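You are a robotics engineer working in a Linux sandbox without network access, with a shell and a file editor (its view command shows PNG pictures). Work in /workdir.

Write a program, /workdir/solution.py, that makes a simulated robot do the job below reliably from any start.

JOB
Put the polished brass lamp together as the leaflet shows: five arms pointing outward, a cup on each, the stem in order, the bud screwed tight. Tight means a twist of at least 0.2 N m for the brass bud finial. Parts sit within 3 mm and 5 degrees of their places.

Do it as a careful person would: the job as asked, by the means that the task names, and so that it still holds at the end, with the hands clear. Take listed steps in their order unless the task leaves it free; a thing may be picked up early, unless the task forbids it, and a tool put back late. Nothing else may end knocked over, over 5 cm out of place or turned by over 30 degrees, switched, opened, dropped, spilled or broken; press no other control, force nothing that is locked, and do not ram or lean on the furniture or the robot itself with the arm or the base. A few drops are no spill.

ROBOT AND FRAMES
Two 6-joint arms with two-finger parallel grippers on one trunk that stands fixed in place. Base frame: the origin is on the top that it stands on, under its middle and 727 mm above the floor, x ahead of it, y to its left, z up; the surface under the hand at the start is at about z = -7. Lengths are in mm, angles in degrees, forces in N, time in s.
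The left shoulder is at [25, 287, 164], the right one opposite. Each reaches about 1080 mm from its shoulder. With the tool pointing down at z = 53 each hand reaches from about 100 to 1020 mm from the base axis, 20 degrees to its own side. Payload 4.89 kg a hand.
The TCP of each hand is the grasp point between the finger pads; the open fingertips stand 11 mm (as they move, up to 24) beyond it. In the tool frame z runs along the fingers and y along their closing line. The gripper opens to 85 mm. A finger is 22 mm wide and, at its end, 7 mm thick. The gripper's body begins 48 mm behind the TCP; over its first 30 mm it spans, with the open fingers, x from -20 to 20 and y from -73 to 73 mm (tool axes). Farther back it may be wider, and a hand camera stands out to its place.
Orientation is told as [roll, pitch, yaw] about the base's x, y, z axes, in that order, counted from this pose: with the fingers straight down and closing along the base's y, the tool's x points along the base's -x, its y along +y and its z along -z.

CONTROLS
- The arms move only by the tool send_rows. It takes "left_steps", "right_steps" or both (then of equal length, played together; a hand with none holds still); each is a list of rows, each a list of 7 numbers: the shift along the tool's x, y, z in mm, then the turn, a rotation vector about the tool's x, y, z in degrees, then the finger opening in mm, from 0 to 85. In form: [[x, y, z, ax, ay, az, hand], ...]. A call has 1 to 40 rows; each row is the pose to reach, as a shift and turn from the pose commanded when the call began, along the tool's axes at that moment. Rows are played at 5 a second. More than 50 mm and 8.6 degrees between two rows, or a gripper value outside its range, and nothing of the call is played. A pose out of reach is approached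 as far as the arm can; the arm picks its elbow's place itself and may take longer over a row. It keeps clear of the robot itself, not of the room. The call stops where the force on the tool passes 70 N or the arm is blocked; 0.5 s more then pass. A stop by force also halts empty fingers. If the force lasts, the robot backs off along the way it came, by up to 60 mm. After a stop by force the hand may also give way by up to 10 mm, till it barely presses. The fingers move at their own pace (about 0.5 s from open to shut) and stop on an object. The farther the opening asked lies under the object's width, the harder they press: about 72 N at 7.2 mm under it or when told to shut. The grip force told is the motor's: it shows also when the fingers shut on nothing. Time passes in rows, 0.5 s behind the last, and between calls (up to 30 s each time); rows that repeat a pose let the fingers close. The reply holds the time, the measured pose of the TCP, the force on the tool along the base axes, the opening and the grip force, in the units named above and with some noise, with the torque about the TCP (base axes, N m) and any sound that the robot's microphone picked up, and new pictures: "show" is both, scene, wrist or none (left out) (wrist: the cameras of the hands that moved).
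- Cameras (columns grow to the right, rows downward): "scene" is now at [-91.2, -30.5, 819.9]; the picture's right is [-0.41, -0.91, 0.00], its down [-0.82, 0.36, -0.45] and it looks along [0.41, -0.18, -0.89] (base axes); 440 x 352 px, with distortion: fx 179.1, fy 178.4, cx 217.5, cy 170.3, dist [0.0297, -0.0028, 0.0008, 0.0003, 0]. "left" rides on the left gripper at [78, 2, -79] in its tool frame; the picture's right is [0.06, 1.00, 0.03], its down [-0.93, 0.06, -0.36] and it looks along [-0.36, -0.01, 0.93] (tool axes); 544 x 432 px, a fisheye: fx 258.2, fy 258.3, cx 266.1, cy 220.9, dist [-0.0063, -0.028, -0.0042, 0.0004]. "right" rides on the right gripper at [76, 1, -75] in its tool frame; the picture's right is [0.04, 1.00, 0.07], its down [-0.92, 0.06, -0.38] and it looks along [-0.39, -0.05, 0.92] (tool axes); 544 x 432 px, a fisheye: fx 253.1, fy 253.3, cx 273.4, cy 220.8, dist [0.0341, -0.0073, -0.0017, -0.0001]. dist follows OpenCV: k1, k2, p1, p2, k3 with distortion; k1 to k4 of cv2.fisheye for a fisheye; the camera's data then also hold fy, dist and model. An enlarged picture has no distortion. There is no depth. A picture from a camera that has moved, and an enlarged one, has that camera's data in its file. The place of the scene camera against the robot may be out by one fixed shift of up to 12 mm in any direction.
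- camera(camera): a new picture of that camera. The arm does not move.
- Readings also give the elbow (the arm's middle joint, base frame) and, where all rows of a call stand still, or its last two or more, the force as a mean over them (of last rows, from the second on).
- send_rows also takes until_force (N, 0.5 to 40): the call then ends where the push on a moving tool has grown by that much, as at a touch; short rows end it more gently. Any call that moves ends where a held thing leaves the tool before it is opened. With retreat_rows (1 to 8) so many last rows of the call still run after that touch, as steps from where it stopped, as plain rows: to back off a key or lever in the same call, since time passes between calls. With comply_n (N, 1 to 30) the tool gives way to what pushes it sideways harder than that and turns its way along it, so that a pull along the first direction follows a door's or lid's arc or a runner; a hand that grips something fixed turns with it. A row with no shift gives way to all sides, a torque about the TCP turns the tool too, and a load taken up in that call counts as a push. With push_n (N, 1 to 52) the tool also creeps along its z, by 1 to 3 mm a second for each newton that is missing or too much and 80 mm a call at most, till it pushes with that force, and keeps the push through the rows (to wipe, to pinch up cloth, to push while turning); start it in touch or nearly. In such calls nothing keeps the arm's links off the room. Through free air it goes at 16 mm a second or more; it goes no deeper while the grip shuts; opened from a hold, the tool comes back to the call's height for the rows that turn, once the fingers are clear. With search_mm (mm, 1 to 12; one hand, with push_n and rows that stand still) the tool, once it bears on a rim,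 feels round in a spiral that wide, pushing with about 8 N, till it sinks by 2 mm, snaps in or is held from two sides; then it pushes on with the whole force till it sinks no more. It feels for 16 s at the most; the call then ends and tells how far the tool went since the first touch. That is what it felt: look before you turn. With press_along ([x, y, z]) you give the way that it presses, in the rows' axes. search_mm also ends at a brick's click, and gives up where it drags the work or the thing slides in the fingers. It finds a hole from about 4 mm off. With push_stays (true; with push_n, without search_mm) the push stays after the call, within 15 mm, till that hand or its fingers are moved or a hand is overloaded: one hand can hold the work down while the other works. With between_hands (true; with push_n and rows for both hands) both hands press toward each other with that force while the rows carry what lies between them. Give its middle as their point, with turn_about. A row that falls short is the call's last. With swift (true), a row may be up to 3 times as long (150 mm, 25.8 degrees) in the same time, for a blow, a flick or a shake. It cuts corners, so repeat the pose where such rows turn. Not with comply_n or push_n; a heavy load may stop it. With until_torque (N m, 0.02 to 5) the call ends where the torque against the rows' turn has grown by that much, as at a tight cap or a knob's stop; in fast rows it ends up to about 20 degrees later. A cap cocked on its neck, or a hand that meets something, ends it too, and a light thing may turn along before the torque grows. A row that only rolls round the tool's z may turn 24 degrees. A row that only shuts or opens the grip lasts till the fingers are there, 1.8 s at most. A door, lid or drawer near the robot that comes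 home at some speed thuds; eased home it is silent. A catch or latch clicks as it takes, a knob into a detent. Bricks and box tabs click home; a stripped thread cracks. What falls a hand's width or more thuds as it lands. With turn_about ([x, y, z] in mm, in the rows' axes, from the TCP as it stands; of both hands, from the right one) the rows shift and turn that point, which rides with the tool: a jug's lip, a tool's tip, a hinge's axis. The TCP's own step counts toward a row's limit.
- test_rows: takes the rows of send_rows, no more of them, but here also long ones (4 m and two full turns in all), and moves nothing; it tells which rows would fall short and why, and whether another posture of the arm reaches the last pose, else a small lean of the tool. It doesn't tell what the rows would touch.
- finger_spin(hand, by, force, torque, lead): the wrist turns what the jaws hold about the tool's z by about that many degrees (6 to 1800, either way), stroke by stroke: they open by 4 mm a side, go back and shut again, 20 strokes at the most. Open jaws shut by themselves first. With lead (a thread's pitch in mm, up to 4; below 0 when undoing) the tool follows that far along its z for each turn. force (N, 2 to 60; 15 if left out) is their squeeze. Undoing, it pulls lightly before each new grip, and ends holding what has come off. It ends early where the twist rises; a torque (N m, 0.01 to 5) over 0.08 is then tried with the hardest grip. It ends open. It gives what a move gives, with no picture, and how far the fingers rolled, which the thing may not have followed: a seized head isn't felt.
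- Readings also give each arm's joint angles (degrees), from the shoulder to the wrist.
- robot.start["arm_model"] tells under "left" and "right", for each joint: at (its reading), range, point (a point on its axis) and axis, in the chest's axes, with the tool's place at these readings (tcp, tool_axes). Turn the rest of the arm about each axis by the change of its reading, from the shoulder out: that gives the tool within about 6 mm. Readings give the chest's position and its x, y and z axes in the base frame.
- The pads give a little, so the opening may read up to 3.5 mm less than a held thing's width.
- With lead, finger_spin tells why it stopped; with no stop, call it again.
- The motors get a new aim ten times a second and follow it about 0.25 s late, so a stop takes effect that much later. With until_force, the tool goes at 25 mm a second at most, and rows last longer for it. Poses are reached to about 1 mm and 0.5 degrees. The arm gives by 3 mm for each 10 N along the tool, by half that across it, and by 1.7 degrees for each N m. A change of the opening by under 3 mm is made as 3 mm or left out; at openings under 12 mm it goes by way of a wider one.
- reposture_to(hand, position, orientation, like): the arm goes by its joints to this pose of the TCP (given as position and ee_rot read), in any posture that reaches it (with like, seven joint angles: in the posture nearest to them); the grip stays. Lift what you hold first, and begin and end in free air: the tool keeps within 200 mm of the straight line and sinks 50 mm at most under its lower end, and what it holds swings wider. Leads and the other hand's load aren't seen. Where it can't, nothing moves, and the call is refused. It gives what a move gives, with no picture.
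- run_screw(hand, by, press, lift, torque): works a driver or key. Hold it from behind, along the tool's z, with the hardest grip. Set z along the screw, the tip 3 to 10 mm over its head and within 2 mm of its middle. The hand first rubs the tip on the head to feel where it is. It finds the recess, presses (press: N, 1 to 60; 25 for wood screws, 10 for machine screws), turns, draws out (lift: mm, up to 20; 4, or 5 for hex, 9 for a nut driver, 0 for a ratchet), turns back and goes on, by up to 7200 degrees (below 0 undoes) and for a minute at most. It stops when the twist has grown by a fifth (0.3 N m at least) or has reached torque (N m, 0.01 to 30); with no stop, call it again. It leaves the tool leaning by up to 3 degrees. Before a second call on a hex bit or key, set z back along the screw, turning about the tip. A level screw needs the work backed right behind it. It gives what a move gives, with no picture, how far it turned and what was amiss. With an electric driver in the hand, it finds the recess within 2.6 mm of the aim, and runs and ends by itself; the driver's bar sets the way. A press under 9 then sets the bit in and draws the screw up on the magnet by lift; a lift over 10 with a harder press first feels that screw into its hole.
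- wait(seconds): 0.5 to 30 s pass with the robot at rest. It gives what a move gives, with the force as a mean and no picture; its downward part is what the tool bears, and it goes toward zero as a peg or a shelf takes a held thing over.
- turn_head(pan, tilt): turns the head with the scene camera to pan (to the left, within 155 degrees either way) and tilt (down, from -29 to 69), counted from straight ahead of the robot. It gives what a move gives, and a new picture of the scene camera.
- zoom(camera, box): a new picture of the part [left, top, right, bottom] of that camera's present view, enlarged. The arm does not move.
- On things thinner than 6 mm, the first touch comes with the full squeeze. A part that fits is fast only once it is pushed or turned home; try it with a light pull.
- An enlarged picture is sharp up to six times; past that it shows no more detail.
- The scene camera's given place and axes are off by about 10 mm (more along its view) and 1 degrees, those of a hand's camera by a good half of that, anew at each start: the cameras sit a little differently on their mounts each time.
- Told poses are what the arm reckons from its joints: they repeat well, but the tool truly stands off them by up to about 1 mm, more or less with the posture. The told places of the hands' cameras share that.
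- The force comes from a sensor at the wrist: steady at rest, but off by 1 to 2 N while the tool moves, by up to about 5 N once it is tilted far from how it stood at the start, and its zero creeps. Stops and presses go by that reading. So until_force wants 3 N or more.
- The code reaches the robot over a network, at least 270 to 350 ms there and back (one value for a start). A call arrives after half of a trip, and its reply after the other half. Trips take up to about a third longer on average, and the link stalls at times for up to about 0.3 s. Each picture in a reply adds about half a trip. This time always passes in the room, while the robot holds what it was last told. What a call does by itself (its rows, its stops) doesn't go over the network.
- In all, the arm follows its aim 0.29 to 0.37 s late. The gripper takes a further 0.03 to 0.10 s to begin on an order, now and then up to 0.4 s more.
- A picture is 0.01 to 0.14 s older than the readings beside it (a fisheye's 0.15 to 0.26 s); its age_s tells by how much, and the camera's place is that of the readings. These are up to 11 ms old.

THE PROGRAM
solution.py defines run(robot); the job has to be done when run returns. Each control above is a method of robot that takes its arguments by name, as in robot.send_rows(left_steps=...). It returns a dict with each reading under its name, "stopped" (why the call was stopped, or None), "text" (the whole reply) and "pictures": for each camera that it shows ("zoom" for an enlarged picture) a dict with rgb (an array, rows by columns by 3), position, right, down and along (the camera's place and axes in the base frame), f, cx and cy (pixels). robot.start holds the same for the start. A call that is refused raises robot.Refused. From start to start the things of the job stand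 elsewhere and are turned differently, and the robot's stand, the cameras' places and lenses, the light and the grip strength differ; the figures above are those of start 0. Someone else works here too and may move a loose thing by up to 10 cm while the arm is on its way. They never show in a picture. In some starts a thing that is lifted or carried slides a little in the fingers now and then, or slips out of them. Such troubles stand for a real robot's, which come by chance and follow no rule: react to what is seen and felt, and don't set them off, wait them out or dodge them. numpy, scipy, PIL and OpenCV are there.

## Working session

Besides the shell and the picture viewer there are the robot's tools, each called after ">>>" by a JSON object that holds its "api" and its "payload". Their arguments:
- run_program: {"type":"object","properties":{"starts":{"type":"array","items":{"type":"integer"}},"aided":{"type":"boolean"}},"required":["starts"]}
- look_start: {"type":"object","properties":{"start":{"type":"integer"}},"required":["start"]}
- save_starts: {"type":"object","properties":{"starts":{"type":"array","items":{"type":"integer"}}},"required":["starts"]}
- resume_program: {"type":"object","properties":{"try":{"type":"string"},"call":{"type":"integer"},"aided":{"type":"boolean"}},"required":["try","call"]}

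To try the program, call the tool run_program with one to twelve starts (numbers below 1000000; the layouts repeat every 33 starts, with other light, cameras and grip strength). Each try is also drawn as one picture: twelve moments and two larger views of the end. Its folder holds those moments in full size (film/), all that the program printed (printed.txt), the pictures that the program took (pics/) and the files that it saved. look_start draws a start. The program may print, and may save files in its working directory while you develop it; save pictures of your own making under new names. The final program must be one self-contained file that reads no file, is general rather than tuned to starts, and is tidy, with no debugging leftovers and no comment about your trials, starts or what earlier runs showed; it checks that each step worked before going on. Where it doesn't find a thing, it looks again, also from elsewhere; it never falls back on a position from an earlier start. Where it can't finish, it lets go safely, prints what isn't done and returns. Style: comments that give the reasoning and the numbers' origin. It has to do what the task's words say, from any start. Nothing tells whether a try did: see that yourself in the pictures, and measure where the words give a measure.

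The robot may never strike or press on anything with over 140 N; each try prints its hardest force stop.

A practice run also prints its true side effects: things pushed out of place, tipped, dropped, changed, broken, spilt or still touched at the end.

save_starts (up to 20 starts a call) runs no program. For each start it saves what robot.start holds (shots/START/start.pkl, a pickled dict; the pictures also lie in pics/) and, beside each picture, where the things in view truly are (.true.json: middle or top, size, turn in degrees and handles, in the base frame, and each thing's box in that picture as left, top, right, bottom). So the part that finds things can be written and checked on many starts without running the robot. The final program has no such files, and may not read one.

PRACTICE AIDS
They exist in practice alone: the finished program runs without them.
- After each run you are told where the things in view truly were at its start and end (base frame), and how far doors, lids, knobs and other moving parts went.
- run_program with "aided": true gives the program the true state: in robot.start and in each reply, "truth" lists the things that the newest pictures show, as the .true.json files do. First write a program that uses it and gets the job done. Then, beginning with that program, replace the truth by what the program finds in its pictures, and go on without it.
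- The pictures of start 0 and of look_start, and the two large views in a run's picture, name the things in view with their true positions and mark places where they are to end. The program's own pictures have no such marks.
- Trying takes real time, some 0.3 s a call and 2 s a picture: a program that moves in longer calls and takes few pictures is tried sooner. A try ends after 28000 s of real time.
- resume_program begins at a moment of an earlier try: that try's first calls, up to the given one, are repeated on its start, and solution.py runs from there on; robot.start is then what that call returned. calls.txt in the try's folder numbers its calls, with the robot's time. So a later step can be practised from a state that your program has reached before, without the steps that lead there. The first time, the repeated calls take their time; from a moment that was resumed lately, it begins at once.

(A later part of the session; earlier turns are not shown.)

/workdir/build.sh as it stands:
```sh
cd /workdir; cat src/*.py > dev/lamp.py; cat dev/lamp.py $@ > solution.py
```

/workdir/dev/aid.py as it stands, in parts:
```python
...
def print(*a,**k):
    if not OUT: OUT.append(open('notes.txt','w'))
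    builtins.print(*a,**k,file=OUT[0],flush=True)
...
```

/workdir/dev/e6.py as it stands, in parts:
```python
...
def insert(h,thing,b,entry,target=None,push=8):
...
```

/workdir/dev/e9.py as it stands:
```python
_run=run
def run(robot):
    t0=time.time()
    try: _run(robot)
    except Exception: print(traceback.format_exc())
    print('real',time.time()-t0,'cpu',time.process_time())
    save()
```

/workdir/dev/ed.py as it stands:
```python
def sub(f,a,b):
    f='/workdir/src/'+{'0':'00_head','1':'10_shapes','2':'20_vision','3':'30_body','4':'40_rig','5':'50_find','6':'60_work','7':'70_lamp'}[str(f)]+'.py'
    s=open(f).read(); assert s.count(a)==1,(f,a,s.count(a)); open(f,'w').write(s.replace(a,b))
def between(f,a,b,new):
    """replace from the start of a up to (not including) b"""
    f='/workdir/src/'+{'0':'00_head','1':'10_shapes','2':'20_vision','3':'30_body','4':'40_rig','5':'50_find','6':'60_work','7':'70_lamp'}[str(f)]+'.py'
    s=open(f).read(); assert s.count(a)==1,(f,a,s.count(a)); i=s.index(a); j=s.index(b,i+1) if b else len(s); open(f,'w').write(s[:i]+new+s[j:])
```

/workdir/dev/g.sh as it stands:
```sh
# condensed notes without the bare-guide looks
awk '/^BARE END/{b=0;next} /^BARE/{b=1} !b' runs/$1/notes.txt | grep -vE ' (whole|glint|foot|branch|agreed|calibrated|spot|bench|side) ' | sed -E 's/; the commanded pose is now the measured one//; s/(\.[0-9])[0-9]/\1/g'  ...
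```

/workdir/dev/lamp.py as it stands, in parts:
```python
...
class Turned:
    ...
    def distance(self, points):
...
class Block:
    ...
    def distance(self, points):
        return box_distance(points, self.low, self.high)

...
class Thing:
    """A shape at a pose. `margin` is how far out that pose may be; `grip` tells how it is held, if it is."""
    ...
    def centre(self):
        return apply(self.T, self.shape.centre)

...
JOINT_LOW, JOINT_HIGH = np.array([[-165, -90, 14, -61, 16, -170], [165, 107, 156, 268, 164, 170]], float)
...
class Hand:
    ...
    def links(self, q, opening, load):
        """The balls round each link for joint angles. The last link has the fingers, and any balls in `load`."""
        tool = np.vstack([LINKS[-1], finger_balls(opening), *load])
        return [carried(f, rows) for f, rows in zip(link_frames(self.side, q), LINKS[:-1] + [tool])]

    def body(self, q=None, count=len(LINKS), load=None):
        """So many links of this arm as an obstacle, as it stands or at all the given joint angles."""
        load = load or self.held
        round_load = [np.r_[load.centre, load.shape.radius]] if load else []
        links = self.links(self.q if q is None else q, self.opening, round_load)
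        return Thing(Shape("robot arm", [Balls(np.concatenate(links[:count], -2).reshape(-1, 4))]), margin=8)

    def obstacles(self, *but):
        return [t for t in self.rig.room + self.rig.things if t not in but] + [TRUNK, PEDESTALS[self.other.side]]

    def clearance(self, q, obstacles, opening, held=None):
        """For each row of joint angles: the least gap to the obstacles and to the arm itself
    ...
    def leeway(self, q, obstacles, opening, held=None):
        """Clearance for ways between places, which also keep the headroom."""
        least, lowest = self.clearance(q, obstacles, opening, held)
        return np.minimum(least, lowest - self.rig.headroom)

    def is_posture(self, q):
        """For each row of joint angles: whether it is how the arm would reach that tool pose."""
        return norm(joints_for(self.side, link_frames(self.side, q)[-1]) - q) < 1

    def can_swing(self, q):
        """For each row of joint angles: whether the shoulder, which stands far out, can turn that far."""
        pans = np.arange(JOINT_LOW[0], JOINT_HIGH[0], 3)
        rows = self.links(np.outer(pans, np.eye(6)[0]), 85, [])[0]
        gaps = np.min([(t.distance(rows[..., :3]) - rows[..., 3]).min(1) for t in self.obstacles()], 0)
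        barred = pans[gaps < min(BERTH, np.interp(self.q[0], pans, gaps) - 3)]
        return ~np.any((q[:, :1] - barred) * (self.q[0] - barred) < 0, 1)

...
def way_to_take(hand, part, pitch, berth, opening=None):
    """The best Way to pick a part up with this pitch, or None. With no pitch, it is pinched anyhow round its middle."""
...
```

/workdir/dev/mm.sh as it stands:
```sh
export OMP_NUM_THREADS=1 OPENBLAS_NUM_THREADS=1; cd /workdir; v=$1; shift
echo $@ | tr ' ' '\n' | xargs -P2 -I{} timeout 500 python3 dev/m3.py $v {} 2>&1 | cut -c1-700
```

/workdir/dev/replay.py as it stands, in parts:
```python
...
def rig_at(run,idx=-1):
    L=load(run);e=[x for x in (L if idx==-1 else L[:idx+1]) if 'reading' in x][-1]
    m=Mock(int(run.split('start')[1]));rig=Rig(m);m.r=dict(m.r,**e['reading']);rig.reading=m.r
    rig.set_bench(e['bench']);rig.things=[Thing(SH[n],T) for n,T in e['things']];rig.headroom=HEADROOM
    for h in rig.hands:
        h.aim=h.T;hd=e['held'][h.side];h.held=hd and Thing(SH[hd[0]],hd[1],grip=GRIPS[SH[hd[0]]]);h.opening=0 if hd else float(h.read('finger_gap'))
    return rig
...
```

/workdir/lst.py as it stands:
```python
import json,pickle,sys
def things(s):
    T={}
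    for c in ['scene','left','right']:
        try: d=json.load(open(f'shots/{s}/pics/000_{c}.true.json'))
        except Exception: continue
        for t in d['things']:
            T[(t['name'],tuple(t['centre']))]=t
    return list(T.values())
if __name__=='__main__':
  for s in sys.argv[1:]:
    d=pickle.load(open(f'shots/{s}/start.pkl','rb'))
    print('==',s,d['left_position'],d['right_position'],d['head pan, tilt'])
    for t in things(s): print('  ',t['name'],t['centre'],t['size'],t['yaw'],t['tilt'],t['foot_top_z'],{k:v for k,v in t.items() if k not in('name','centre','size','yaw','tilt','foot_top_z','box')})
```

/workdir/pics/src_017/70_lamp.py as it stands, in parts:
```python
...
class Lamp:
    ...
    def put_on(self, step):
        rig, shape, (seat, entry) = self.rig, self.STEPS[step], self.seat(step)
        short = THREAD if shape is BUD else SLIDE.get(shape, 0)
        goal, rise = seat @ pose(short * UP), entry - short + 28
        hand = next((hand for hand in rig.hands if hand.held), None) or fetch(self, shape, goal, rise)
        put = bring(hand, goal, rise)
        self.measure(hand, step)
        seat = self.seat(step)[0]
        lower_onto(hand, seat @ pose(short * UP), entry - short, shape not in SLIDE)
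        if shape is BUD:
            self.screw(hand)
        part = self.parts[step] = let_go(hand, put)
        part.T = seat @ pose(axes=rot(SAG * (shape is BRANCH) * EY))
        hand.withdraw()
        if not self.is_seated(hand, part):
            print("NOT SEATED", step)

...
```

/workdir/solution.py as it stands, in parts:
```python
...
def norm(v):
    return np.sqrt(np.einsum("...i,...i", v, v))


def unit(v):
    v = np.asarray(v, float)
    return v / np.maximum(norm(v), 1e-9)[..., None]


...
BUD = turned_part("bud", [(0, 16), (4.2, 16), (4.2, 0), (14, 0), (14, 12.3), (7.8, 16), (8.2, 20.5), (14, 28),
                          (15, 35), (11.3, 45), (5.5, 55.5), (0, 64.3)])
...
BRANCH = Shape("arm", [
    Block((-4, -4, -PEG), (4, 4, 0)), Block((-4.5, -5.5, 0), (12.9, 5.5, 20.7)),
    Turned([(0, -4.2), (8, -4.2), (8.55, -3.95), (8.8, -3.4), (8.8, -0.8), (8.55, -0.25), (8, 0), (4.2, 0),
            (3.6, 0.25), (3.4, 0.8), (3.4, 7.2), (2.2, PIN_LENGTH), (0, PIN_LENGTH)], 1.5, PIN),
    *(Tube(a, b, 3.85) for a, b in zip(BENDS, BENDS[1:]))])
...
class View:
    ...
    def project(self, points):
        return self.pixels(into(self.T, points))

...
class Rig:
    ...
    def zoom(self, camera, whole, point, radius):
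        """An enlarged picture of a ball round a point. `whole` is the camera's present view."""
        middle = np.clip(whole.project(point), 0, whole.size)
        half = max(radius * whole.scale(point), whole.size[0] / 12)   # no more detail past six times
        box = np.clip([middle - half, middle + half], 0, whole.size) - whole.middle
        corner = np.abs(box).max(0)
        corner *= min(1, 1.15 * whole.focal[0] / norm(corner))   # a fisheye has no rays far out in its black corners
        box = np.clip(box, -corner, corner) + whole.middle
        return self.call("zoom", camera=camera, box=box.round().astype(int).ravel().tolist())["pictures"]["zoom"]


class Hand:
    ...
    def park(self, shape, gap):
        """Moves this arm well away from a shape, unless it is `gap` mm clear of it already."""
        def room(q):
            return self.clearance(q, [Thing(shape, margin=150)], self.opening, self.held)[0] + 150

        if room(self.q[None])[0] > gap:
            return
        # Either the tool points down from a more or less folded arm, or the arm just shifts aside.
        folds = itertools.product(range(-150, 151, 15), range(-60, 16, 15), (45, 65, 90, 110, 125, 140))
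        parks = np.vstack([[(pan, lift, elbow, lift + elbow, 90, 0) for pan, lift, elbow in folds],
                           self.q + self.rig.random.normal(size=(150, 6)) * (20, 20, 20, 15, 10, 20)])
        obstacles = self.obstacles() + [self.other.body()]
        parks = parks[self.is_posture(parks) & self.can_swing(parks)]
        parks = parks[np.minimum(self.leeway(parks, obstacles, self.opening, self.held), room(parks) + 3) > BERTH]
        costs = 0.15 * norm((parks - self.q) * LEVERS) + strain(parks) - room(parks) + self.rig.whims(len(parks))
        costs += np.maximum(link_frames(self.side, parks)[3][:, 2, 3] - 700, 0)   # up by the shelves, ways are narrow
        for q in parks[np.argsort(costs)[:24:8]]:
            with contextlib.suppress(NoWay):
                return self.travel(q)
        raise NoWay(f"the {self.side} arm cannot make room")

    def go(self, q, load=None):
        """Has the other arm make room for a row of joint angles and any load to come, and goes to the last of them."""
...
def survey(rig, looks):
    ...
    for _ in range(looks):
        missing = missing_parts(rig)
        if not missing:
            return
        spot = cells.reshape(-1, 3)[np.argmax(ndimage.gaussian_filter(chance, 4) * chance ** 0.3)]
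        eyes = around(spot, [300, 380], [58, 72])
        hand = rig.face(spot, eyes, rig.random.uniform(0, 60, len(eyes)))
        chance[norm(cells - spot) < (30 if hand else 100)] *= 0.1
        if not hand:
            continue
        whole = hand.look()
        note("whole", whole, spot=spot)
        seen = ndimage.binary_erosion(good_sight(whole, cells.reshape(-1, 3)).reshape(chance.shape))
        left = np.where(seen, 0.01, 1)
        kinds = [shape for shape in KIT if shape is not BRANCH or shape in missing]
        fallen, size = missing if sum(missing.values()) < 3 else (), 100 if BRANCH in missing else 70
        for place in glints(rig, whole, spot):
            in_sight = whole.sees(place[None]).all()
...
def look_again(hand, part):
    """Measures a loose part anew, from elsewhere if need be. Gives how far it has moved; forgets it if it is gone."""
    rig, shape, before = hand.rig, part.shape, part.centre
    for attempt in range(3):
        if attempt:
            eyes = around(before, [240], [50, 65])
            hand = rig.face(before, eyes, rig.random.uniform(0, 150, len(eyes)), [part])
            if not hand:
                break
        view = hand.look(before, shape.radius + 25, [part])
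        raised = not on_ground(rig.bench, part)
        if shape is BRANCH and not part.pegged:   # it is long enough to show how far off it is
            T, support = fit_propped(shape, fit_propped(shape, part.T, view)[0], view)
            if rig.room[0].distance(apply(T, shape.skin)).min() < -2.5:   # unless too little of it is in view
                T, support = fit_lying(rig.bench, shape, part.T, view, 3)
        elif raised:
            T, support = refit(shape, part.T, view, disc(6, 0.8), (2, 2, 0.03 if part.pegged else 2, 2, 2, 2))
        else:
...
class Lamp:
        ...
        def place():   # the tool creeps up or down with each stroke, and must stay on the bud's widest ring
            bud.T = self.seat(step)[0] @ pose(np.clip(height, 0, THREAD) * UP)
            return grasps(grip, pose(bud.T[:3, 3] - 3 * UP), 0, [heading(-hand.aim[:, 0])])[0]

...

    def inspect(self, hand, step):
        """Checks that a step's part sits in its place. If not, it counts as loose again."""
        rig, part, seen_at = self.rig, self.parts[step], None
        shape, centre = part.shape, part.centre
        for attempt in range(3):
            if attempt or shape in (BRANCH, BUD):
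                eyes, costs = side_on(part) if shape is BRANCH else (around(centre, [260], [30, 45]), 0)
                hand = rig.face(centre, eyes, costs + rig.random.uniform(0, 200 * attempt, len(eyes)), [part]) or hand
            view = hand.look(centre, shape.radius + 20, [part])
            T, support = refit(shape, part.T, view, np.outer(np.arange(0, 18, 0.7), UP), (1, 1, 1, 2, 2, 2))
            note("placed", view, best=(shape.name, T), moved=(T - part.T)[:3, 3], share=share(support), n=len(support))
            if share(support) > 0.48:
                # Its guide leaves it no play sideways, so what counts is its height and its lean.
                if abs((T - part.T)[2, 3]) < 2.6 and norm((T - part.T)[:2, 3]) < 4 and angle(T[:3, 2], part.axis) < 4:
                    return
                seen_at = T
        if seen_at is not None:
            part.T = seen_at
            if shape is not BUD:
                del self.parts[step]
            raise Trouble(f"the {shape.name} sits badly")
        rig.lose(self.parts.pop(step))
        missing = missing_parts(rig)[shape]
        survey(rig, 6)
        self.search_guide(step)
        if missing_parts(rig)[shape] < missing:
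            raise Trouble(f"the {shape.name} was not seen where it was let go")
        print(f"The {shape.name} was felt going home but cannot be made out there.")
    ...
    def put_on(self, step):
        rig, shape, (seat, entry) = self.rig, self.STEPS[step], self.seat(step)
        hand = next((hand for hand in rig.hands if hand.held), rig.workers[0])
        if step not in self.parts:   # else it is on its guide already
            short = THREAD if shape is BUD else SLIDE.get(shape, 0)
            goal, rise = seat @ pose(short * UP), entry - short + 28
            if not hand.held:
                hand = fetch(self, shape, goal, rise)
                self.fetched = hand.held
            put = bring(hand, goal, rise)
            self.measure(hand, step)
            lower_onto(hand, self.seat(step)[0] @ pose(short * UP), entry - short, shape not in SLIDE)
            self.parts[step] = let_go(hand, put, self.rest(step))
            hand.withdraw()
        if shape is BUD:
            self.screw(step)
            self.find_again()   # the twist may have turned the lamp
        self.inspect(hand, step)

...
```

```bash
cd /workdir && cp pics/final_040.py solution.py; cut -c1-330 pics/mock_b.txt; for s in 3316 3321 3322 3325; do echo == $s; sh dev/g.sh 046_start$s 125 | grep -E "Trouble|guide|STOP|sound|leant|Giving|The |spin|twist|FORCED|best=bud.*moved|Trace|Error" | head -36; done
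```

```text
32 ok 17 76s - [  20. -276.]
14 ok 22 86s - rbud15 rarm26 rarm26 larm26 ('r',[6,-2,108],[-66,12,115,42,70,62]) NOSIDE rarm26 rarm26 rbell38 lball38 rcolum0 rbowl15 lcolla15 rbud58 [  -5. -239.] rcup0 rcup0 rcup0 rcup48 <the left arm cannot make room.> rcup48 <the left arm cannot make room.> rcup48 <the left arm cannot make room.> rcup48 <the left arm cannot
16 ok 18 82s - ('l',[0,-45,90],[60,0,45,45,90,0]) [  -5. -171.] ('r',[-29,-15,125],[65,25,91,116,90,7]) <no free way for the right arm.>
0 ok 18 50s - [  13. -182.]
22 ok 20 167s - rcup20!ROUGH ('l',[52,34,78],[135,15,110,125,90,0]) ('l',[30,0,89],[135,15,110,125,90,0]) ('l',[30,0,89],[75,0,65,65,90,0]) ('l',[131,15,61],[19,7,91,59,64,-102]) NOSIDE ('l',[131,15,61],[91,31,76,66,129,135]) [ -13. -203.]
1 ok 19 49s - [-108. -243.]
2 ok 18 51s - [  12. -233.]
3 ok 17 47s - [  11. -266.]
4 ok 17 49s - [ -89. -181.]
5 ok 16 61s - [ -54. -247.]
6 ok 17 34s - FOOT [  80. -270.] [  80. -270.]
8 ok 17 30s - [  21. -160.]
9 ok 16 34s - [   9. -213.]
7 ok 16 89s - FOOT [ -70. -220.] [ -70. -220.]
11 ok 18 25s - NOSIDE [  -1. -137.]
10 ok 18 64s - [   4. -198.] ('l',[128,-4,116],[7,-6,130,123,90,48]) <no free way for the left arm.>
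12 ok 16 36s - ('r',[116,-9,98],[88,31,78,51,118,109]) [-133. -237.]
13 ok 18 43s - [ -43. -253.]
17 ok 17 40s - [ -91. -185.]
15 ok 17 98s - FOOT [  60. -300.] [  60. -300.]
18 ok 18 98s - [  -2. -268.]
19 ok 18 69s - [ -13. -225.] lcup40!ROUGH
20 ok 17 41s - [ -13. -245.]
21 ok 16 47s - [-122. -158.]
23 ok 19 38s - [ -25. -230.]
24 ok 17 39s - [-128. -164.]
25 ok 17 36s - rbud40!ROUGH [  20. -187.]
26 ok 17 31s - [ -44. -270.]
27 ok 17 39s - [  -2. -210.]
28 ok 17 35s - [  13. -215.]
29 ok 17 38s - [ -12. -238.]
31 ok 17 57s - [ -31. -243.]
30 ok 16 99s - FOOT [ -20. -210.] [ -20. -210.]
== 3316
44 107s again best=bud [222.5 -120.8 17.8 t88.6 h-169.0] moved=[0.5 -0.1 -0.2] share=0.71 in_view=1
46 128s held best=bud [541.8 -98.5 83.5 t1.2 h130.2] moved=[-0.6 0.7 0.4] turn=[0.0 -1.2 0.0] share=0.74 gap=[29.6]
Trouble: DROPPED bell from 3.
95 514s guide best=bell [312.3 -57.0 101.6 t0.3 h-12.4] moved=[0.2 -0.1 -0.2] share=0.6 n=115
Trouble: DROPPED ball from 1.
102 564s guide best=ball [312.9 -57.5 128.5 t0.7 h-12.4] moved=[1.0 -0.4 0.6] share=0.68 n=76
Trouble: the fingers shut to 0 mm, which is not the column's width.
107 606s guide best=column [312.8 -57.4 264.9 t0.5 h-12.4] moved=[0.9 -0.3 109.0] share=0.099 n=211
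108 610s guide best=column [312.1 -57.2 226.0 t0.6 h-12.4] moved=[0.2 -0.1 70.1] share=0.026 n=204
Trouble: DROPPED collar from 4.
132 775s guide best=collar [311.9 -57.7 241.8 t0.1 h-12.4] moved=[-0.1 -0.6 -0.0] share=0.79 n=85
135 779s again best=bud [539.3 -97.2 -5.2 t0.0 h-0.0] moved=[-1.7 1.0 -0.0] share=0.82 in_view=1
137 795s held best=bud [312.1 -56.9 309.3 t0.2 h17.5] moved=[-0.1 -0.2 0.4] turn=[0.2 -0.0 0.0] share=0.75 gap=[29.6]
Trouble: DROPPED bud from 1.
139 808s guide best=bud [312.6 -58.2 264.4 t1.0 h-12.3] moved=[0.2 -1.3 -0.2] share=0.74 n=136
FORCED early torque
141 875s spin height=6.8 off=[-0.6 -0.6 -3.5] rolled=900 gap=[42.4]
142 945s spin height=3.6 off=[-0.7 -0.3 3.5] rolled=-900 gap=[42.4]
   STOP finger_spin it has come off its thread and is still held
143 966s spin height=6.8 off=[-0.4 0.2 5.2] rolled=-260 gap=[28.8]
Trouble: the bud did not screw home.
144 975s held best=bud [312.4 -56.3 310.9 t0.5 h-32.3] moved=[-1.0 -0.0 -1.0] turn=[-0.5 -0.1 0.0] share=0.64 gap=[28.8]
148 1055s spin height=6.8 off=[0.2 -0.4 -3.2] rolled=900 gap=[44.0]
149 1124s spin height=3.6 off=[-0.0 -1.2 -3.3] rolled=900 gap=[44.0]
   STOP finger_spin the twist at the wrist rose to the torque asked for
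150 1162s spin height=0.5 off=[-0.2 -0.2 -1.3] rolled=323 gap=[43.6]
152 1180s placed best=bud [311.9 -57.7 257.5 t0.3 h-12.3] moved=[0.2 -0.4 -0.3] share=0.76 n=130
Trouble: DROPPED cup from 1.
165 1257s guide best=cup [415.0 -79.6 119.0 t2.4 h-12.2] moved=[0.3 0.1 0.0] share=0.078 n=175
166 1270s guide best=cup [414.4 -79.7 118.8 t2.6 h-12.2] moved=[-0.2 0.0 -0.2] share=0.089 n=203
Trouble: the left arm cannot make room.
Trouble: the left arm cannot make room.
Trouble: the left arm cannot make room.
Trouble: the left arm cannot make room.
Trouble: the left arm cannot make room.
Trouble: the left arm cannot make room.
== 3321
Trouble: DROPPED bell from 4.
93 600s guide best=bell [166.2 17.8 106.1 t0.2 h12.0] moved=[-0.3 0.3 0.1] share=0.56 n=116
Trouble: DROPPED ball from 3.
100 634s guide best=ball [166.6 17.8 131.7 t0.1 h12.0] moved=[0.1 0.0 -0.2] share=0.6 n=75
Trouble: DROPPED column from 2.
107 731s guide best=column [167.5 17.9 160.4 t0.1 h12.0] moved=[0.5 0.0 0.4] share=0.66 n=204
Trouble: DROPPED bowl from 1.
114 778s guide best=bowl [167.0 18.2 211.2 t0.2 h12.0] moved=[-0.1 0.7 -0.7] share=0.79 n=217
Trouble: DROPPED collar from 1.
121 814s guide best=collar [166.7 16.7 246.1 t0.4 h12.0] moved=[0.0 -0.7 0.1] share=0.73 n=86
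124 822s again best=bud [300.3 -216.1 22.3 t89.3 h-152.7] moved=[-0.3 -0.1 0.0] share=0.72 in_view=1
126 837s held best=bud [415.6 -24.4 110.7 t88.1 h-157.9] moved=[-0.2 -0.9 0.3] turn=[0.0 0.3 -0.2] share=0.75 gap=[29.6]
128 862s again best=bud [416.6 -23.0 21.8 t88.3 h-156.9] moved=[0.3 1.0 -0.0] share=0.85 in_view=1
130 882s held best=bud [166.3 16.9 312.4 t0.8 h-117.6] moved=[0.6 -0.6 0.9] turn=[-0.5 -0.0 0.5] share=0.77 gap=[30.0]
Trouble: DROPPED bud from 1.
132 895s guide best=bud [166.7 17.2 269.1 t0.3 h12.0] moved=[0.0 -0.2 0.3] share=0.86 n=130
FORCED early torque
134 966s spin height=6.8 off=[-0.1 -0.0 -2.1] rolled=900 gap=[42.8]
135 1032s spin height=3.6 off=[0.4 -0.3 3.1] rolled=-900 gap=[42.4]
   STOP finger_spin it has come off its thread and is still held
136 1056s spin height=6.8 off=[0.7 -0.1 4.9] rolled=-290 gap=[28.9]
Trouble: the bud did not screw home.
137 1067s held best=bud [166.6 17.3 317.6 t0.4 h112.2] moved=[-1.1 -0.1 -3.3] turn=[0.0 0.2 -0.0] share=0.74 gap=[28.9]
138 1071s held best=bud [166.5 17.9 313.7 t0.4 h161.9] moved=[0.1 -0.0 0.1] turn=[-0.0 0.0 -0.0] share=0.79 gap=[28.9]
142 1157s spin height=6.8 off=[0.2 0.5 -1.2] rolled=900 gap=[44.1]
143 1219s spin height=3.6 off=[0.7 1.2 -3.5] rolled=900 gap=[44.1]
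   STOP finger_spin the twist at the wrist rose to the torque asked for
144 1257s spin height=0.5 off=[0.4 0.3 -0.6] rolled=377 gap=[44.1]
146 1273s placed best=bud [167.4 17.7 262.1 t0.5 h12.1] moved=[1.0 0.2 0.1] share=0.7 n=133
Trouble: DROPPED cup from 2.
152 1309s guide best=cup [221.2 -72.5 123.2 t2.3 h-59.4] moved=[0.4 -0.0 -0.2] share=0.76 n=199
Trouble: DROPPED cup from 2.
166 1398s guide best=cup [270.2 40.2 123.1 t2.4 h12.5] moved=[0.6 -0.1 -0.2] share=0.72 n=207
Trouble: zoom was refused: the box must be [left, top, right, bottom].
Trouble: zoom was refused: the box must be [left, top, right, bottom].
Trouble: zoom was refused: the box must be [left, top, right, bottom].
== 3322
55 162s again best=bud [188.3 -145.8 15.0 t88.7 h172.7] moved=[-0.3 0.2 -0.0] share=0.77 in_view=1
57 178s held best=bud [600.5 -401.9 95.8 t89.4 h169.2] moved=[-0.4 0.1 0.0] turn=[0.0 -0.2 -0.3] share=0.85 gap=[29.5]
Trouble: no free way for the left arm.
Trouble: DROPPED ball from 2.
112 845s guide best=ball [247.3 -56.6 124.7 t0.4 h-16.2] moved=[-0.1 0.2 -0.0] share=0.74 n=78
Trouble: the column is no longer where it was seen.
119 890s guide best=column [248.4 -56.7 270.1 t1.9 h-16.2] moved=[0.9 0.1 117.3] share=0.19 n=205
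120 894s guide best=column [247.2 -56.3 270.0 t1.1 h-16.2] moved=[-0.2 0.5 117.2] share=0.003 n=222
Trouble: DROPPED column from 4.
131 958s guide best=column [248.1 -57.0 152.1 t0.1 h-16.2] moved=[0.8 0.3 -0.6] share=0.78 n=188
   STOP send_rows stopped in row 8 (right hand): the held thing left the tool
Trouble: the bowl slipped out of the fingers.
136 981s guide best=bowl [247.0 -57.4 269.7 t0.4 h-16.2] moved=[-0.2 -0.1 64.9] share=0.019 n=292
137 981s guide best=bowl [246.4 -57.0 270.2 t0.4 h-16.2] moved=[-0.8 0.2 65.4] share=0.14 n=282
Trouble: DROPPED bowl from 2.
146 1024s guide best=bowl [248.3 -58.0 204.2 t0.2 h-16.2] moved=[0.2 -0.5 -0.5] share=0.84 n=216
156 1068s again best=bud [601.4 -402.5 6.0 t88.8 h172.2] moved=[0.4 -0.7 -0.0] share=0.87 in_view=1
158 1087s held best=bud [240.2 -44.5 305.2 t0.9 h114.0] moved=[-12.3 -0.4 8.0] turn=[0.7 0.3 -0.4] share=0.81 gap=[26.8]
159 1090s held best=bud [247.5 -56.8 306.5 t0.2 h123.6] moved=[-0.1 -0.0 -0.0] turn=[0.0 -0.1 -0.0] share=0.88 gap=[26.8]
Trouble: DROPPED bud from 2.
161 1103s guide best=bud [247.2 -57.1 276.0 t0.4 h-16.2] moved=[-0.2 0.3 14.3] share=0.046 n=137
162 1107s guide best=bud [247.7 -58.1 267.0 t0.7 h-16.2] moved=[0.1 -0.5 5.3] share=0.099 n=132
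167 1123s again best=bud [405.9 -171.4 14.5 t87.1 h-7.9] moved=[-0.7 -0.7 0.3] share=0.78 in_view=0.71
187 1214s again best=bud [527.0 -301.3 5.5 t88.2 h-24.0] moved=[0.0 -0.0 0.0] share=0.88 in_view=1
189 1234s held best=bud [524.6 -301.8 81.1 t0.1 h99.8] moved=[-0.3 -0.7 0.4] turn=[-0.0 -0.1 -0.1] share=0.84 gap=[29.5]
191 1253s again best=bud [525.9 -301.4 -8.2 t0.0 h-0.0] moved=[0.4 0.3 -0.0] share=0.88 in_view=1
193 1270s held best=bud [247.2 -58.5 306.5 t0.1 h63.9] moved=[-0.3 -0.7 0.2] turn=[-0.0 -0.0 -0.0] share=0.82 gap=[29.2]
197 1358s spin height=6.8 off=[-0.9 -0.9 -3.2] rolled=900 gap=[43.9]
198 1424s spin height=3.6 off=[-1.1 -0.8 -2.6] rolled=900 gap=[43.9]
   STOP finger_spin the twist at the wrist rose to the torque asked for
199 1461s spin height=0.5 off=[-1.0 -0.8 -0.8] rolled=382 gap=[43.9]
201 1476s placed best=bud [248.1 -57.1 254.6 t0.3 h-16.2] moved=[0.0 -0.3 -0.1] share=0.7 n=128
Trouble: DROPPED cup from 1.
214 1579s guide best=cup [348.0 -86.2 116.2 t2.6 h-16.1] moved=[-0.1 -0.4 -0.0] share=0.76 n=206
Trouble: zoom was refused: the op, or a key or number that it needs.
Trouble: zoom was refused: the op, or a key or number that it needs.
== 3325
Trouble: DROPPED bell from 2.
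95 484s guide best=bell [337.8 -50.8 105.6 t0.3 h-15.2] moved=[-0.0 -0.1 -0.3] share=0.6 n=129
Trouble: DROPPED ball from 2.
102 520s guide best=ball [338.1 -51.3 131.3 t1.5 h-15.2] moved=[0.3 -0.6 -0.6] share=0.66 n=76
Trouble: DROPPED bowl from 2.
117 634s guide best=bowl [338.2 -49.9 212.6 t0.1 h-15.2] moved=[0.2 0.2 0.6] share=0.76 n=220
Trouble: DROPPED collar from 4.
124 675s guide best=collar [338.5 -50.6 245.7 t0.3 h-15.2] moved=[0.6 -0.2 -0.2] share=0.89 n=86
127 681s again best=bud [372.0 -299.3 21.8 t88.6 h-177.7] moved=[0.2 -0.2 0.0] share=0.81 in_view=1
129 700s held best=bud [337.8 -50.4 313.3 t1.0 h74.9] moved=[0.0 0.1 0.5] turn=[0.4 -0.0 -0.4] share=0.84 gap=[29.6]
Trouble: FORCED after lowering the bud.
Trouble: the right hand caught on something.
132 725s guide best=bud [337.9 -51.2 268.7 t0.2 h-15.2] moved=[0.1 -0.3 -0.0] share=0.71 n=134
FORCED early torque
134 803s spin height=6.8 off=[-0.1 -0.5 -2.9] rolled=900 gap=[43.5]
135 871s spin height=3.6 off=[-0.1 -1.0 3.3] rolled=-900 gap=[43.5]
   STOP finger_spin it has come off its thread and is still held
136 895s spin height=6.8 off=[-1.1 -0.1 5.0] rolled=-290 gap=[29.3]
Trouble: the bud did not screw home.
137 908s held best=bud [338.1 -50.5 316.5 t0.5 h-115.3] moved=[-0.0 0.0 -2.4] turn=[0.3 0.2 -0.0] share=0.89 gap=[29.3]
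138 910s held best=bud [338.0 -50.2 313.6 t0.1 h-105.3] moved=[0.1 0.0 -0.0] turn=[0.0 -0.3 -0.0] share=0.82 gap=[29.3]
142 997s spin height=6.8 off=[-0.3 -0.3 -3.2] rolled=900 gap=[44.1]
143 1061s spin height=3.6 off=[-0.2 -0.2 -2.7] rolled=900 gap=[44.1]
   STOP finger_spin the twist at the wrist rose to the torque asked for
144 1099s spin height=0.5 off=[-0.4 -0.5 -0.7] rolled=373 gap=[44.1]
146 1125s placed best=bud [337.8 -50.2 261.4 t0.2 h-15.1] moved=[0.0 0.1 -0.5] share=0.7 n=136
Trouble: DROPPED cup from 3.
159 1207s guide best=cup [440.1 -77.9 123.0 t2.6 h-15.1] moved=[0.3 -0.0 0.0] share=0.72 n=210
Trouble: DROPPED cup from 3.
166 1258s guide best=cup [239.5 -88.2 123.5 t2.1 h-159.2] moved=[-0.0 -0.7 0.0] share=0.7 n=204
The lamp is together.
```

```bash
cd /workdir && python3 - <<'E'
import sys;sys.path.insert(0,'dev')
from ed import *
sub(4,"""        middle = np.clip(whole.project(point), 0, whole.size)
        half""","""        off = whole.project(point) - whole.middle
        middle = np.clip(whole.middle + unit(off) * min(norm(off), whole.focal[0]), 0, whole.size)
        half""")
sub(7,'''    def inspect(self, hand, step):
        """Checks that a step's part sits in its place. If not, it counts as loose again."""
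''','''    def inspect(self, hand, step):
        """Checks that a step's part sits in its place, first with any hand that has just put it there."""
''')
sub(7,"""            if attempt or shape in (BRANCH, BUD):
""","""            if attempt or not hand or shape in (BRANCH, BUD):   # these two show their height only from the side
""")
sub(7,"""len(eyes)), [part]) or hand
""","""len(eyes)), [part])
            if not hand:
                continue
""")
sub(7,"""            if shape is not BUD:
                del""","""            if shape is not BUD:   # it counts as loose again
                del""")
sub(7,"if hand.held), rig.workers[0])","if hand.held), None)")
sub(7,"""            if not hand.held:
                hand = fetch""","""            if not hand:
                hand = fetch""")
E
sh build.sh dev/aid.py dev/e9.py; cp pics/final_040.py solution.py
sh dev/g.sh 046_start3316 150 | awk '/^166 /{f=1} f' | grep -v recogn | head -24;  sh dev/g.sh 046_start3322 150 | grep -B2 -A2 "no free way"; grep -c "cannot make room\|no free way" runs/03[6-9]*/notes.txt runs/04[0-2]*/notes.txt | grep -v ":0"
```

```text
166 1270s guide best=cup [414.4 -79.7 118.8 t2.6 h-12.2] moved=[-0.2 0.0 -0.2] share=0.089 n=203
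170 1273s pick side=left part=cup T=[287.6 277.3 39.8 t180.0 h-40.9] out=[0.0 0.0 90.0] cost=160 pitch=0
171 1283s again best=cup [287.4 276.5 3.8 t0.0 h-0.0] moved=[-0.1 -0.8 0.0] share=0.89 in_view=1
172 1294s gripped gap=39.6 F=[-1.2 0.2 3.0] off=[-0.0 -0.2 -0.5]
173 1305s held best=cup [415.1 -79.9 162.4 t2.6 h167.9] moved=[0.2 0.1 0.0] turn=[-0.1 0.0 0.0] share=0.74 gap=[39.6]
174 1305s pin best=arm [341.6 -63.8 102.7 t2.4 h-12.5] moved=[0.3 -0.2 0.1] share=0.72 n=147
175 1314s peck height=-0.31 entry=8.9 offset=[0.0 0.0 0.0] F=[1.1 -0.6 6.4] at=[0.5 -0.0]
176 1320s placed best=cup [414.3 -80.1 119.2 t2.6 h-12.5] moved=[-0.6 0.0 0.0] share=0.84 n=186
177 1320s pick side=right part=cup T=[204.0 211.9 39.8 t180.0 h-119.1] out=[0.0 0.0 90.0] cost=236 pitch=0
178 1336s again best=cup [203.8 212.3 3.8 t0.0 h0.0] moved=[-0.1 0.3 -0.0] share=0.86 in_view=1
179 1347s gripped gap=38.8 F=[-0.2 -0.1 0.1] off=[0.0 0.3 -0.4]
180 1356s held best=cup [215.7 -99.4 164.7 t1.7 h-36.0] moved=[-0.1 0.3 0.2] turn=[0.2 0.7 -0.0] share=0.63 gap=[38.8]
181 1356s pin best=arm [284.7 -68.9 102.4 t1.9 h-156.4] moved=[0.5 0.5 0.1] share=0.65 n=81
182 1367s peck height=-0.55 entry=8.9 offset=[0.0 0.0 0.0] F=[-1.9 -1.1 7.4] at=[-0.3 0.2]
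183 1373s placed best=cup [215.4 -98.6 119.1 t1.5 h-156.4] moved=[-0.5 0.3 -0.3] share=0.81 n=185
184 1373s pick side=right part=cup T=[68.8 217.1 28.2 t157.9 h25.9] out=[0.0 0.0 90.0] cost=263 pitch=-45
Trouble: the left arm cannot make room.
185 1373s pick side=right part=cup T=[68.8 217.1 28.2 t157.9 h25.9] out=[0.0 0.0 90.0] cost=314 pitch=-45
Trouble: the left arm cannot make room.
186 1373s pick side=right part=cup T=[68.8 217.1 28.2 t157.9 h25.9] out=[0.0 0.0 90.0] cost=351 pitch=-45
Trouble: the left arm cannot make room.
187 1373s pick side=right part=cup T=[68.8 217.1 28.2 t157.9 h25.9] out=[0.0 0.0 90.0] cost=508 pitch=-45
Trouble: the left arm cannot make room.
188 1373s pick side=right part=cup T=[68.8 217.1 28.2 t157.9 h25.9] out=[0.0 0.0 90.0] cost=464 pitch=-45
98 713s placed best=arm [228.7 -33.3 99.7 t2.5 h127.8] moved=[-0.2 0.3 0.0] share=0.76 n=195
99 713s pick side=left part=bell T=[193.3 -338.6 26.1 t142.0 h31.0] out=[0.0 0.0 90.0] cost=240 pitch=-38
Trouble: no free way for the left arm.
100 713s pick side=left part=bell T=[194.2 -341.6 26.1 t142.0 h1.0] out=[0.0 0.0 90.0] cost=261 pitch=-38
101 756s again best=bell [187.6 -341.6 0.8 t0.0 h0.0] moved=[-0.4 0.1 -0.0] share=0.88 in_view=1
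runs/037_start346/notes.txt:1
runs/039_start354/notes.txt:1
```

```bash
cd /workdir && cat > dev/t50.py <<'E'
import sys;sys.path.insert(0,'dev')
from replay import *
np.set_printoptions(precision=0,suppress=True,linewidth=170)
rig=rig_at('046_start3316',183);l,r=rig.hands;print(l.q,r.q)
cup=min(rig.things,key=lambda t:norm(t.centre[:2]-(80,218)))
take=way_to_take(r,cup,-45,3);print(take.q[[0,-1]],take.cost)
q=take.q;work=np.array([q[0],q[len(q)//2],q[-1]]);shape=r.body(work,load=take.load).shape
T=Thing(shape)
for pan in range(-150,151,15):
    L=l.links(np.array([pan,0,90,90,90,0.]),85,[])
    print(pan,l.can_swing(np.array([[pan,0,90,90,90,0.]]))[0],'%.0f'%(T.distance(L[0][:,:3])-L[0][:,3]).min(),end=' | ')
print()
g=np.random.default_rng(0);P=g.uniform(JOINT_LOW,JOINT_HIGH,(6000,6));P[:,5]=0
t=time.time();P=P[l.is_posture(P)&l.can_swing(P)];print(len(P))
P=P[l.leeway(P,l.obstacles(),50)>12];print(len(P),time.time()-t)
room=l.clearance(P,[T],50)[0];o=l.clearance(P,[r.body()],50)[0]
for i in np.argsort(-room)[:10]: print(P[i],room[i].round(),o[i].round())
E
python3 dev/t50.py; sh dev/g.sh 046_start3316 150 | awk '/^189 /{f=1} f' | grep -v recogn | head -5
```

```text
[15.  0. 90. 90. 90. -0.] [ 42. -21. 130. 111.  90.  18.]
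[[  85.   36.   94.  126.  112. -118.]
 [  85.   29.   89.  115.  112. -118.]] 176.9854208370187
-150 False 52 | -135 True 52 | -120 True 52 | -105 True 52 | -90 True 52 | -75 True 38 | -60 True 10 | -45 True -26 | -30 True -58 | -15 True -71 | 0 True -62 | 15 True -79 | 30 True -56 | 45 True -26 | 60 True 7 | 75 True 32 | 90 True 50 | 105 True 52 | 120 False 52 | 135 False 52 | 150 False 52 | 
3013
177 0.7448849678039551
[97. -3. 20.  1. 29.  0.] 52.0 60.0
[93.  3. 20.  7. 28.  0.] 52.0 60.0
[105.   2.  15. -52.  25.   0.] 52.0 60.0
[ 79.  -1.  86. 196. 128.   0.] 33.0 60.0
[72. -6. 79.  1. 73.  0.] 22.0 60.0
[ 72.  -1.  48. 217. 132.   0.] 17.0 35.0
[-119.  -46.  112.  -16.   35.    0.] 14.0 60.0
[ 63.  -9.  68. 107.  55.   0.] 4.0 60.0
[62. -6. 81. 13. 95.  0.] -3.0 60.0
[ 62.  -1.  66. 111.  27.   0.] -6.0 60.0
189 1373s pick side=right part=cup T=[68.8 217.1 28.2 t157.9 h25.9] out=[0.0 0.0 90.0] cost=595 pitch=-45
Trouble: the left arm cannot make room.
190 1373s pick side=right part=cup T=[68.8 217.1 28.2 t157.9 h25.9] out=[0.0 0.0 90.0] cost=612 pitch=-45
Trouble: the left arm cannot make room.
191 1373s pick side=right part=cup T=[68.8 217.1 28.2 t157.9 h25.9] out=[0.0 0.0 90.0] cost=549 pitch=-45
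```

```bash
cd /workdir && python3 - <<'E'
import sys;sys.path.insert(0,'dev')
from ed import *
sub(4,"or the arm just shifts aside.","or the arm shifts aside, or it stands up.")
sub(4,"""(20, 20, 20, 15, 10, 20)])""","""(20, 20, 20, 15, 10, 20),
                           self.rig.random.uniform((-150, -12, 20, 0, 45, 0), (150, 8, 90, 180, 135, 0), (300, 6))])""")
E
sh build.sh dev/aid.py dev/e9.py; cp pics/final_040.py solution.py
cat > dev/t51.py <<'E'
import sys;sys.path.insert(0,'dev')
from replay import *
np.set_printoptions(precision=0,suppress=True,linewidth=170)
for seed in range(int(sys.argv[1]),int(sys.argv[2])):
    rig=rig_at('046_start3316',183);l,r=rig.hands;rig.random=np.random.default_rng(seed);q0=l.q,r.q
    cup=min(rig.things,key=lambda t:norm(t.centre[:2]-(80,218)))
    take=way_to_take(r,cup,-45,3);t=time.time()
    try:
        r.go(take.q,take.load);print('parked',l.q,len(l.trail),len(r.trail),end=' ');r.go([q0[1]]);l.go([q0[0]]);print('back',end=' ')
    except Trouble as e: print(e,end=' ')
    print('%.0f s'%(time.time()-t))
E
export OMP_NUM_THREADS=1 OPENBLAS_NUM_THREADS=1; python3 dev/t51.py 0 4 & python3 dev/t51.py 4 8; wait; sh dev/mm.sh q 14 10 | cut -c1-500
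```

```text
parked [ 66.  -8.  82. 161. 114.  -0.] 2 3 back 1 s
parked [ 69.  -8.  79. 126.  57.   0.] 2 3 back 2 s
parked [ 75. -10.  80.  25.  65.  -0.] 3 3 back 2 s
parked [72. -5. 70.  6. 85.  0.] 2 3 back 1 s
parked [ 68. -11.  87. 144. 100.   0.] 2 3 back 1 s
parked [ 71.  -7.  85. 178.  74.  -0.] 2 3 back 1 s
parked [ 73.   1.  70. 135.  72.  -0.] 2 3 back 2 s
parked [ 71.  -5.  52. 150.  77.  -0.] 3 3 back 6 s
14 ok 17 45s - ('r',[12,-5,92],[-66,12,115,42,70,62]) NOSIDE [  -5. -239.]
10 ok 17 54s - [   4. -198.]
```

```bash
cd /workdir && sh build.sh dev/aid.py dev/e9.py; cat dev/show.sh; cat dev/stats.py | head -30; cat dev/t41.py
```

```text
# usage: show.sh RUN [pattern]
for d in /workdir/runs/$1_start*; do echo "== ${d##*/}"; grep -E "${2:-STOP s|Error|Trouble|together|Giving|^The |leant|sound|heard|^real}" $d/notes.txt | cut -c1-${3:-160} | uniq -c | sed 's/^ *1 //' | head -${4:-14}; done
from logs import *
import collections
S=collections.defaultdict(list)
for pat in sys.argv[2:]:
  for d in glob.glob(f'/workdir/runs/{pat}_start*'):
    try: L=load(d.split('/')[-1])
    except Exception: continue
    for i,e in enumerate(L):
        if e['tag'] in sys.argv[1].split(','): S[e['tag'],e['best'][0]].append((e['share'],norm(e.get('moved',np.zeros(3))),e.get('n',e.get('in_view',0)),f"{d.split('/')[-1].replace('_start','/')}:{i}"))
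for k in sorted(S):
    v=sorted(S[k]);m=sorted(v,key=lambda x:-x[1])
    print(*k,len(v),'med %.2f'%v[len(v)//2][0],'low',' '.join('%.2f(%.3g,%s)'%(x[0],x[2],x[3]) for x in v[:2]),'| moved med %.1f'%m[len(m)//2][1],' '.join('%.1f(%s)'%(x[1],x[3]) for x in m[:2]))
# montage of the best picture of the bud after screwing; usage: RUN start:x,y,zmiddle ...
import sys,glob,json;sys.path.insert(0,'dev')
from logs import *
run=sys.argv[1];tiles=[]
for a in sys.argv[2:]:
    s,p=a.split(':');p=np.array(eval(p),float);d=f'runs/{run}_start{s}'
    calls=[l.split()[3] for l in open(d+'/calls.txt') if len(l.split())>3]
    last=max(i for i,c in enumerate(calls) if c=='finger_spin');nz=calls[:last].count('zoom')
    foot=pose(p-FOOT.centre);h=HUB_TOP+sum(x.height for x in STEM);bud=foot@pose(h*UP)
    C=[];F=sorted(glob.glob(d+'/pics/*_zoom.json'));assert len(F)==calls.count('zoom'),(len(F),calls.count('zoom'))
    for f in F[nz:]:
        pic=json.load(open(f));pic['rgb']=cv2.imread(f[:-4]+'png')[...,::-1].copy();v=View(pic)
        if v.within(v.project(bud[:3,3]),8): C.append((angle(v.eye-bud[:3,3],UP),v.scale(bud[:3,3]),f,v,v.within(v.project(apply(bud,BUD.skin))).mean()))
    if not C: print(s,'no picture');continue
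    an,sc,f,v,sh=max(C,key=lambda c:np.sin(np.radians(c[0]))*min(c[1],3)*c[4]);print(s,len(C),f,round(an),round(sc,1),round(sh,2))
    c=v.project(bud[:3,3]+15*UP);r=60*sc
    M=np.array([[150/r,0,150-c[0]*150/r],[0,150/r,150-c[1]*150/r]]);t=cv2.warpAffine(v.rgb[...,::-1].copy(),M,(300,300));cv2.putText(t,s,(4,20),0,.7,(255,255,255),2);tiles.append(t)
while len(tiles)%4: tiles.append(0*tiles[0])
if tiles: cv2.imwrite('pics/m0.png',np.vstack([np.hstack(tiles[i:i+4]) for i in range(0,len(tiles),4)]))
```

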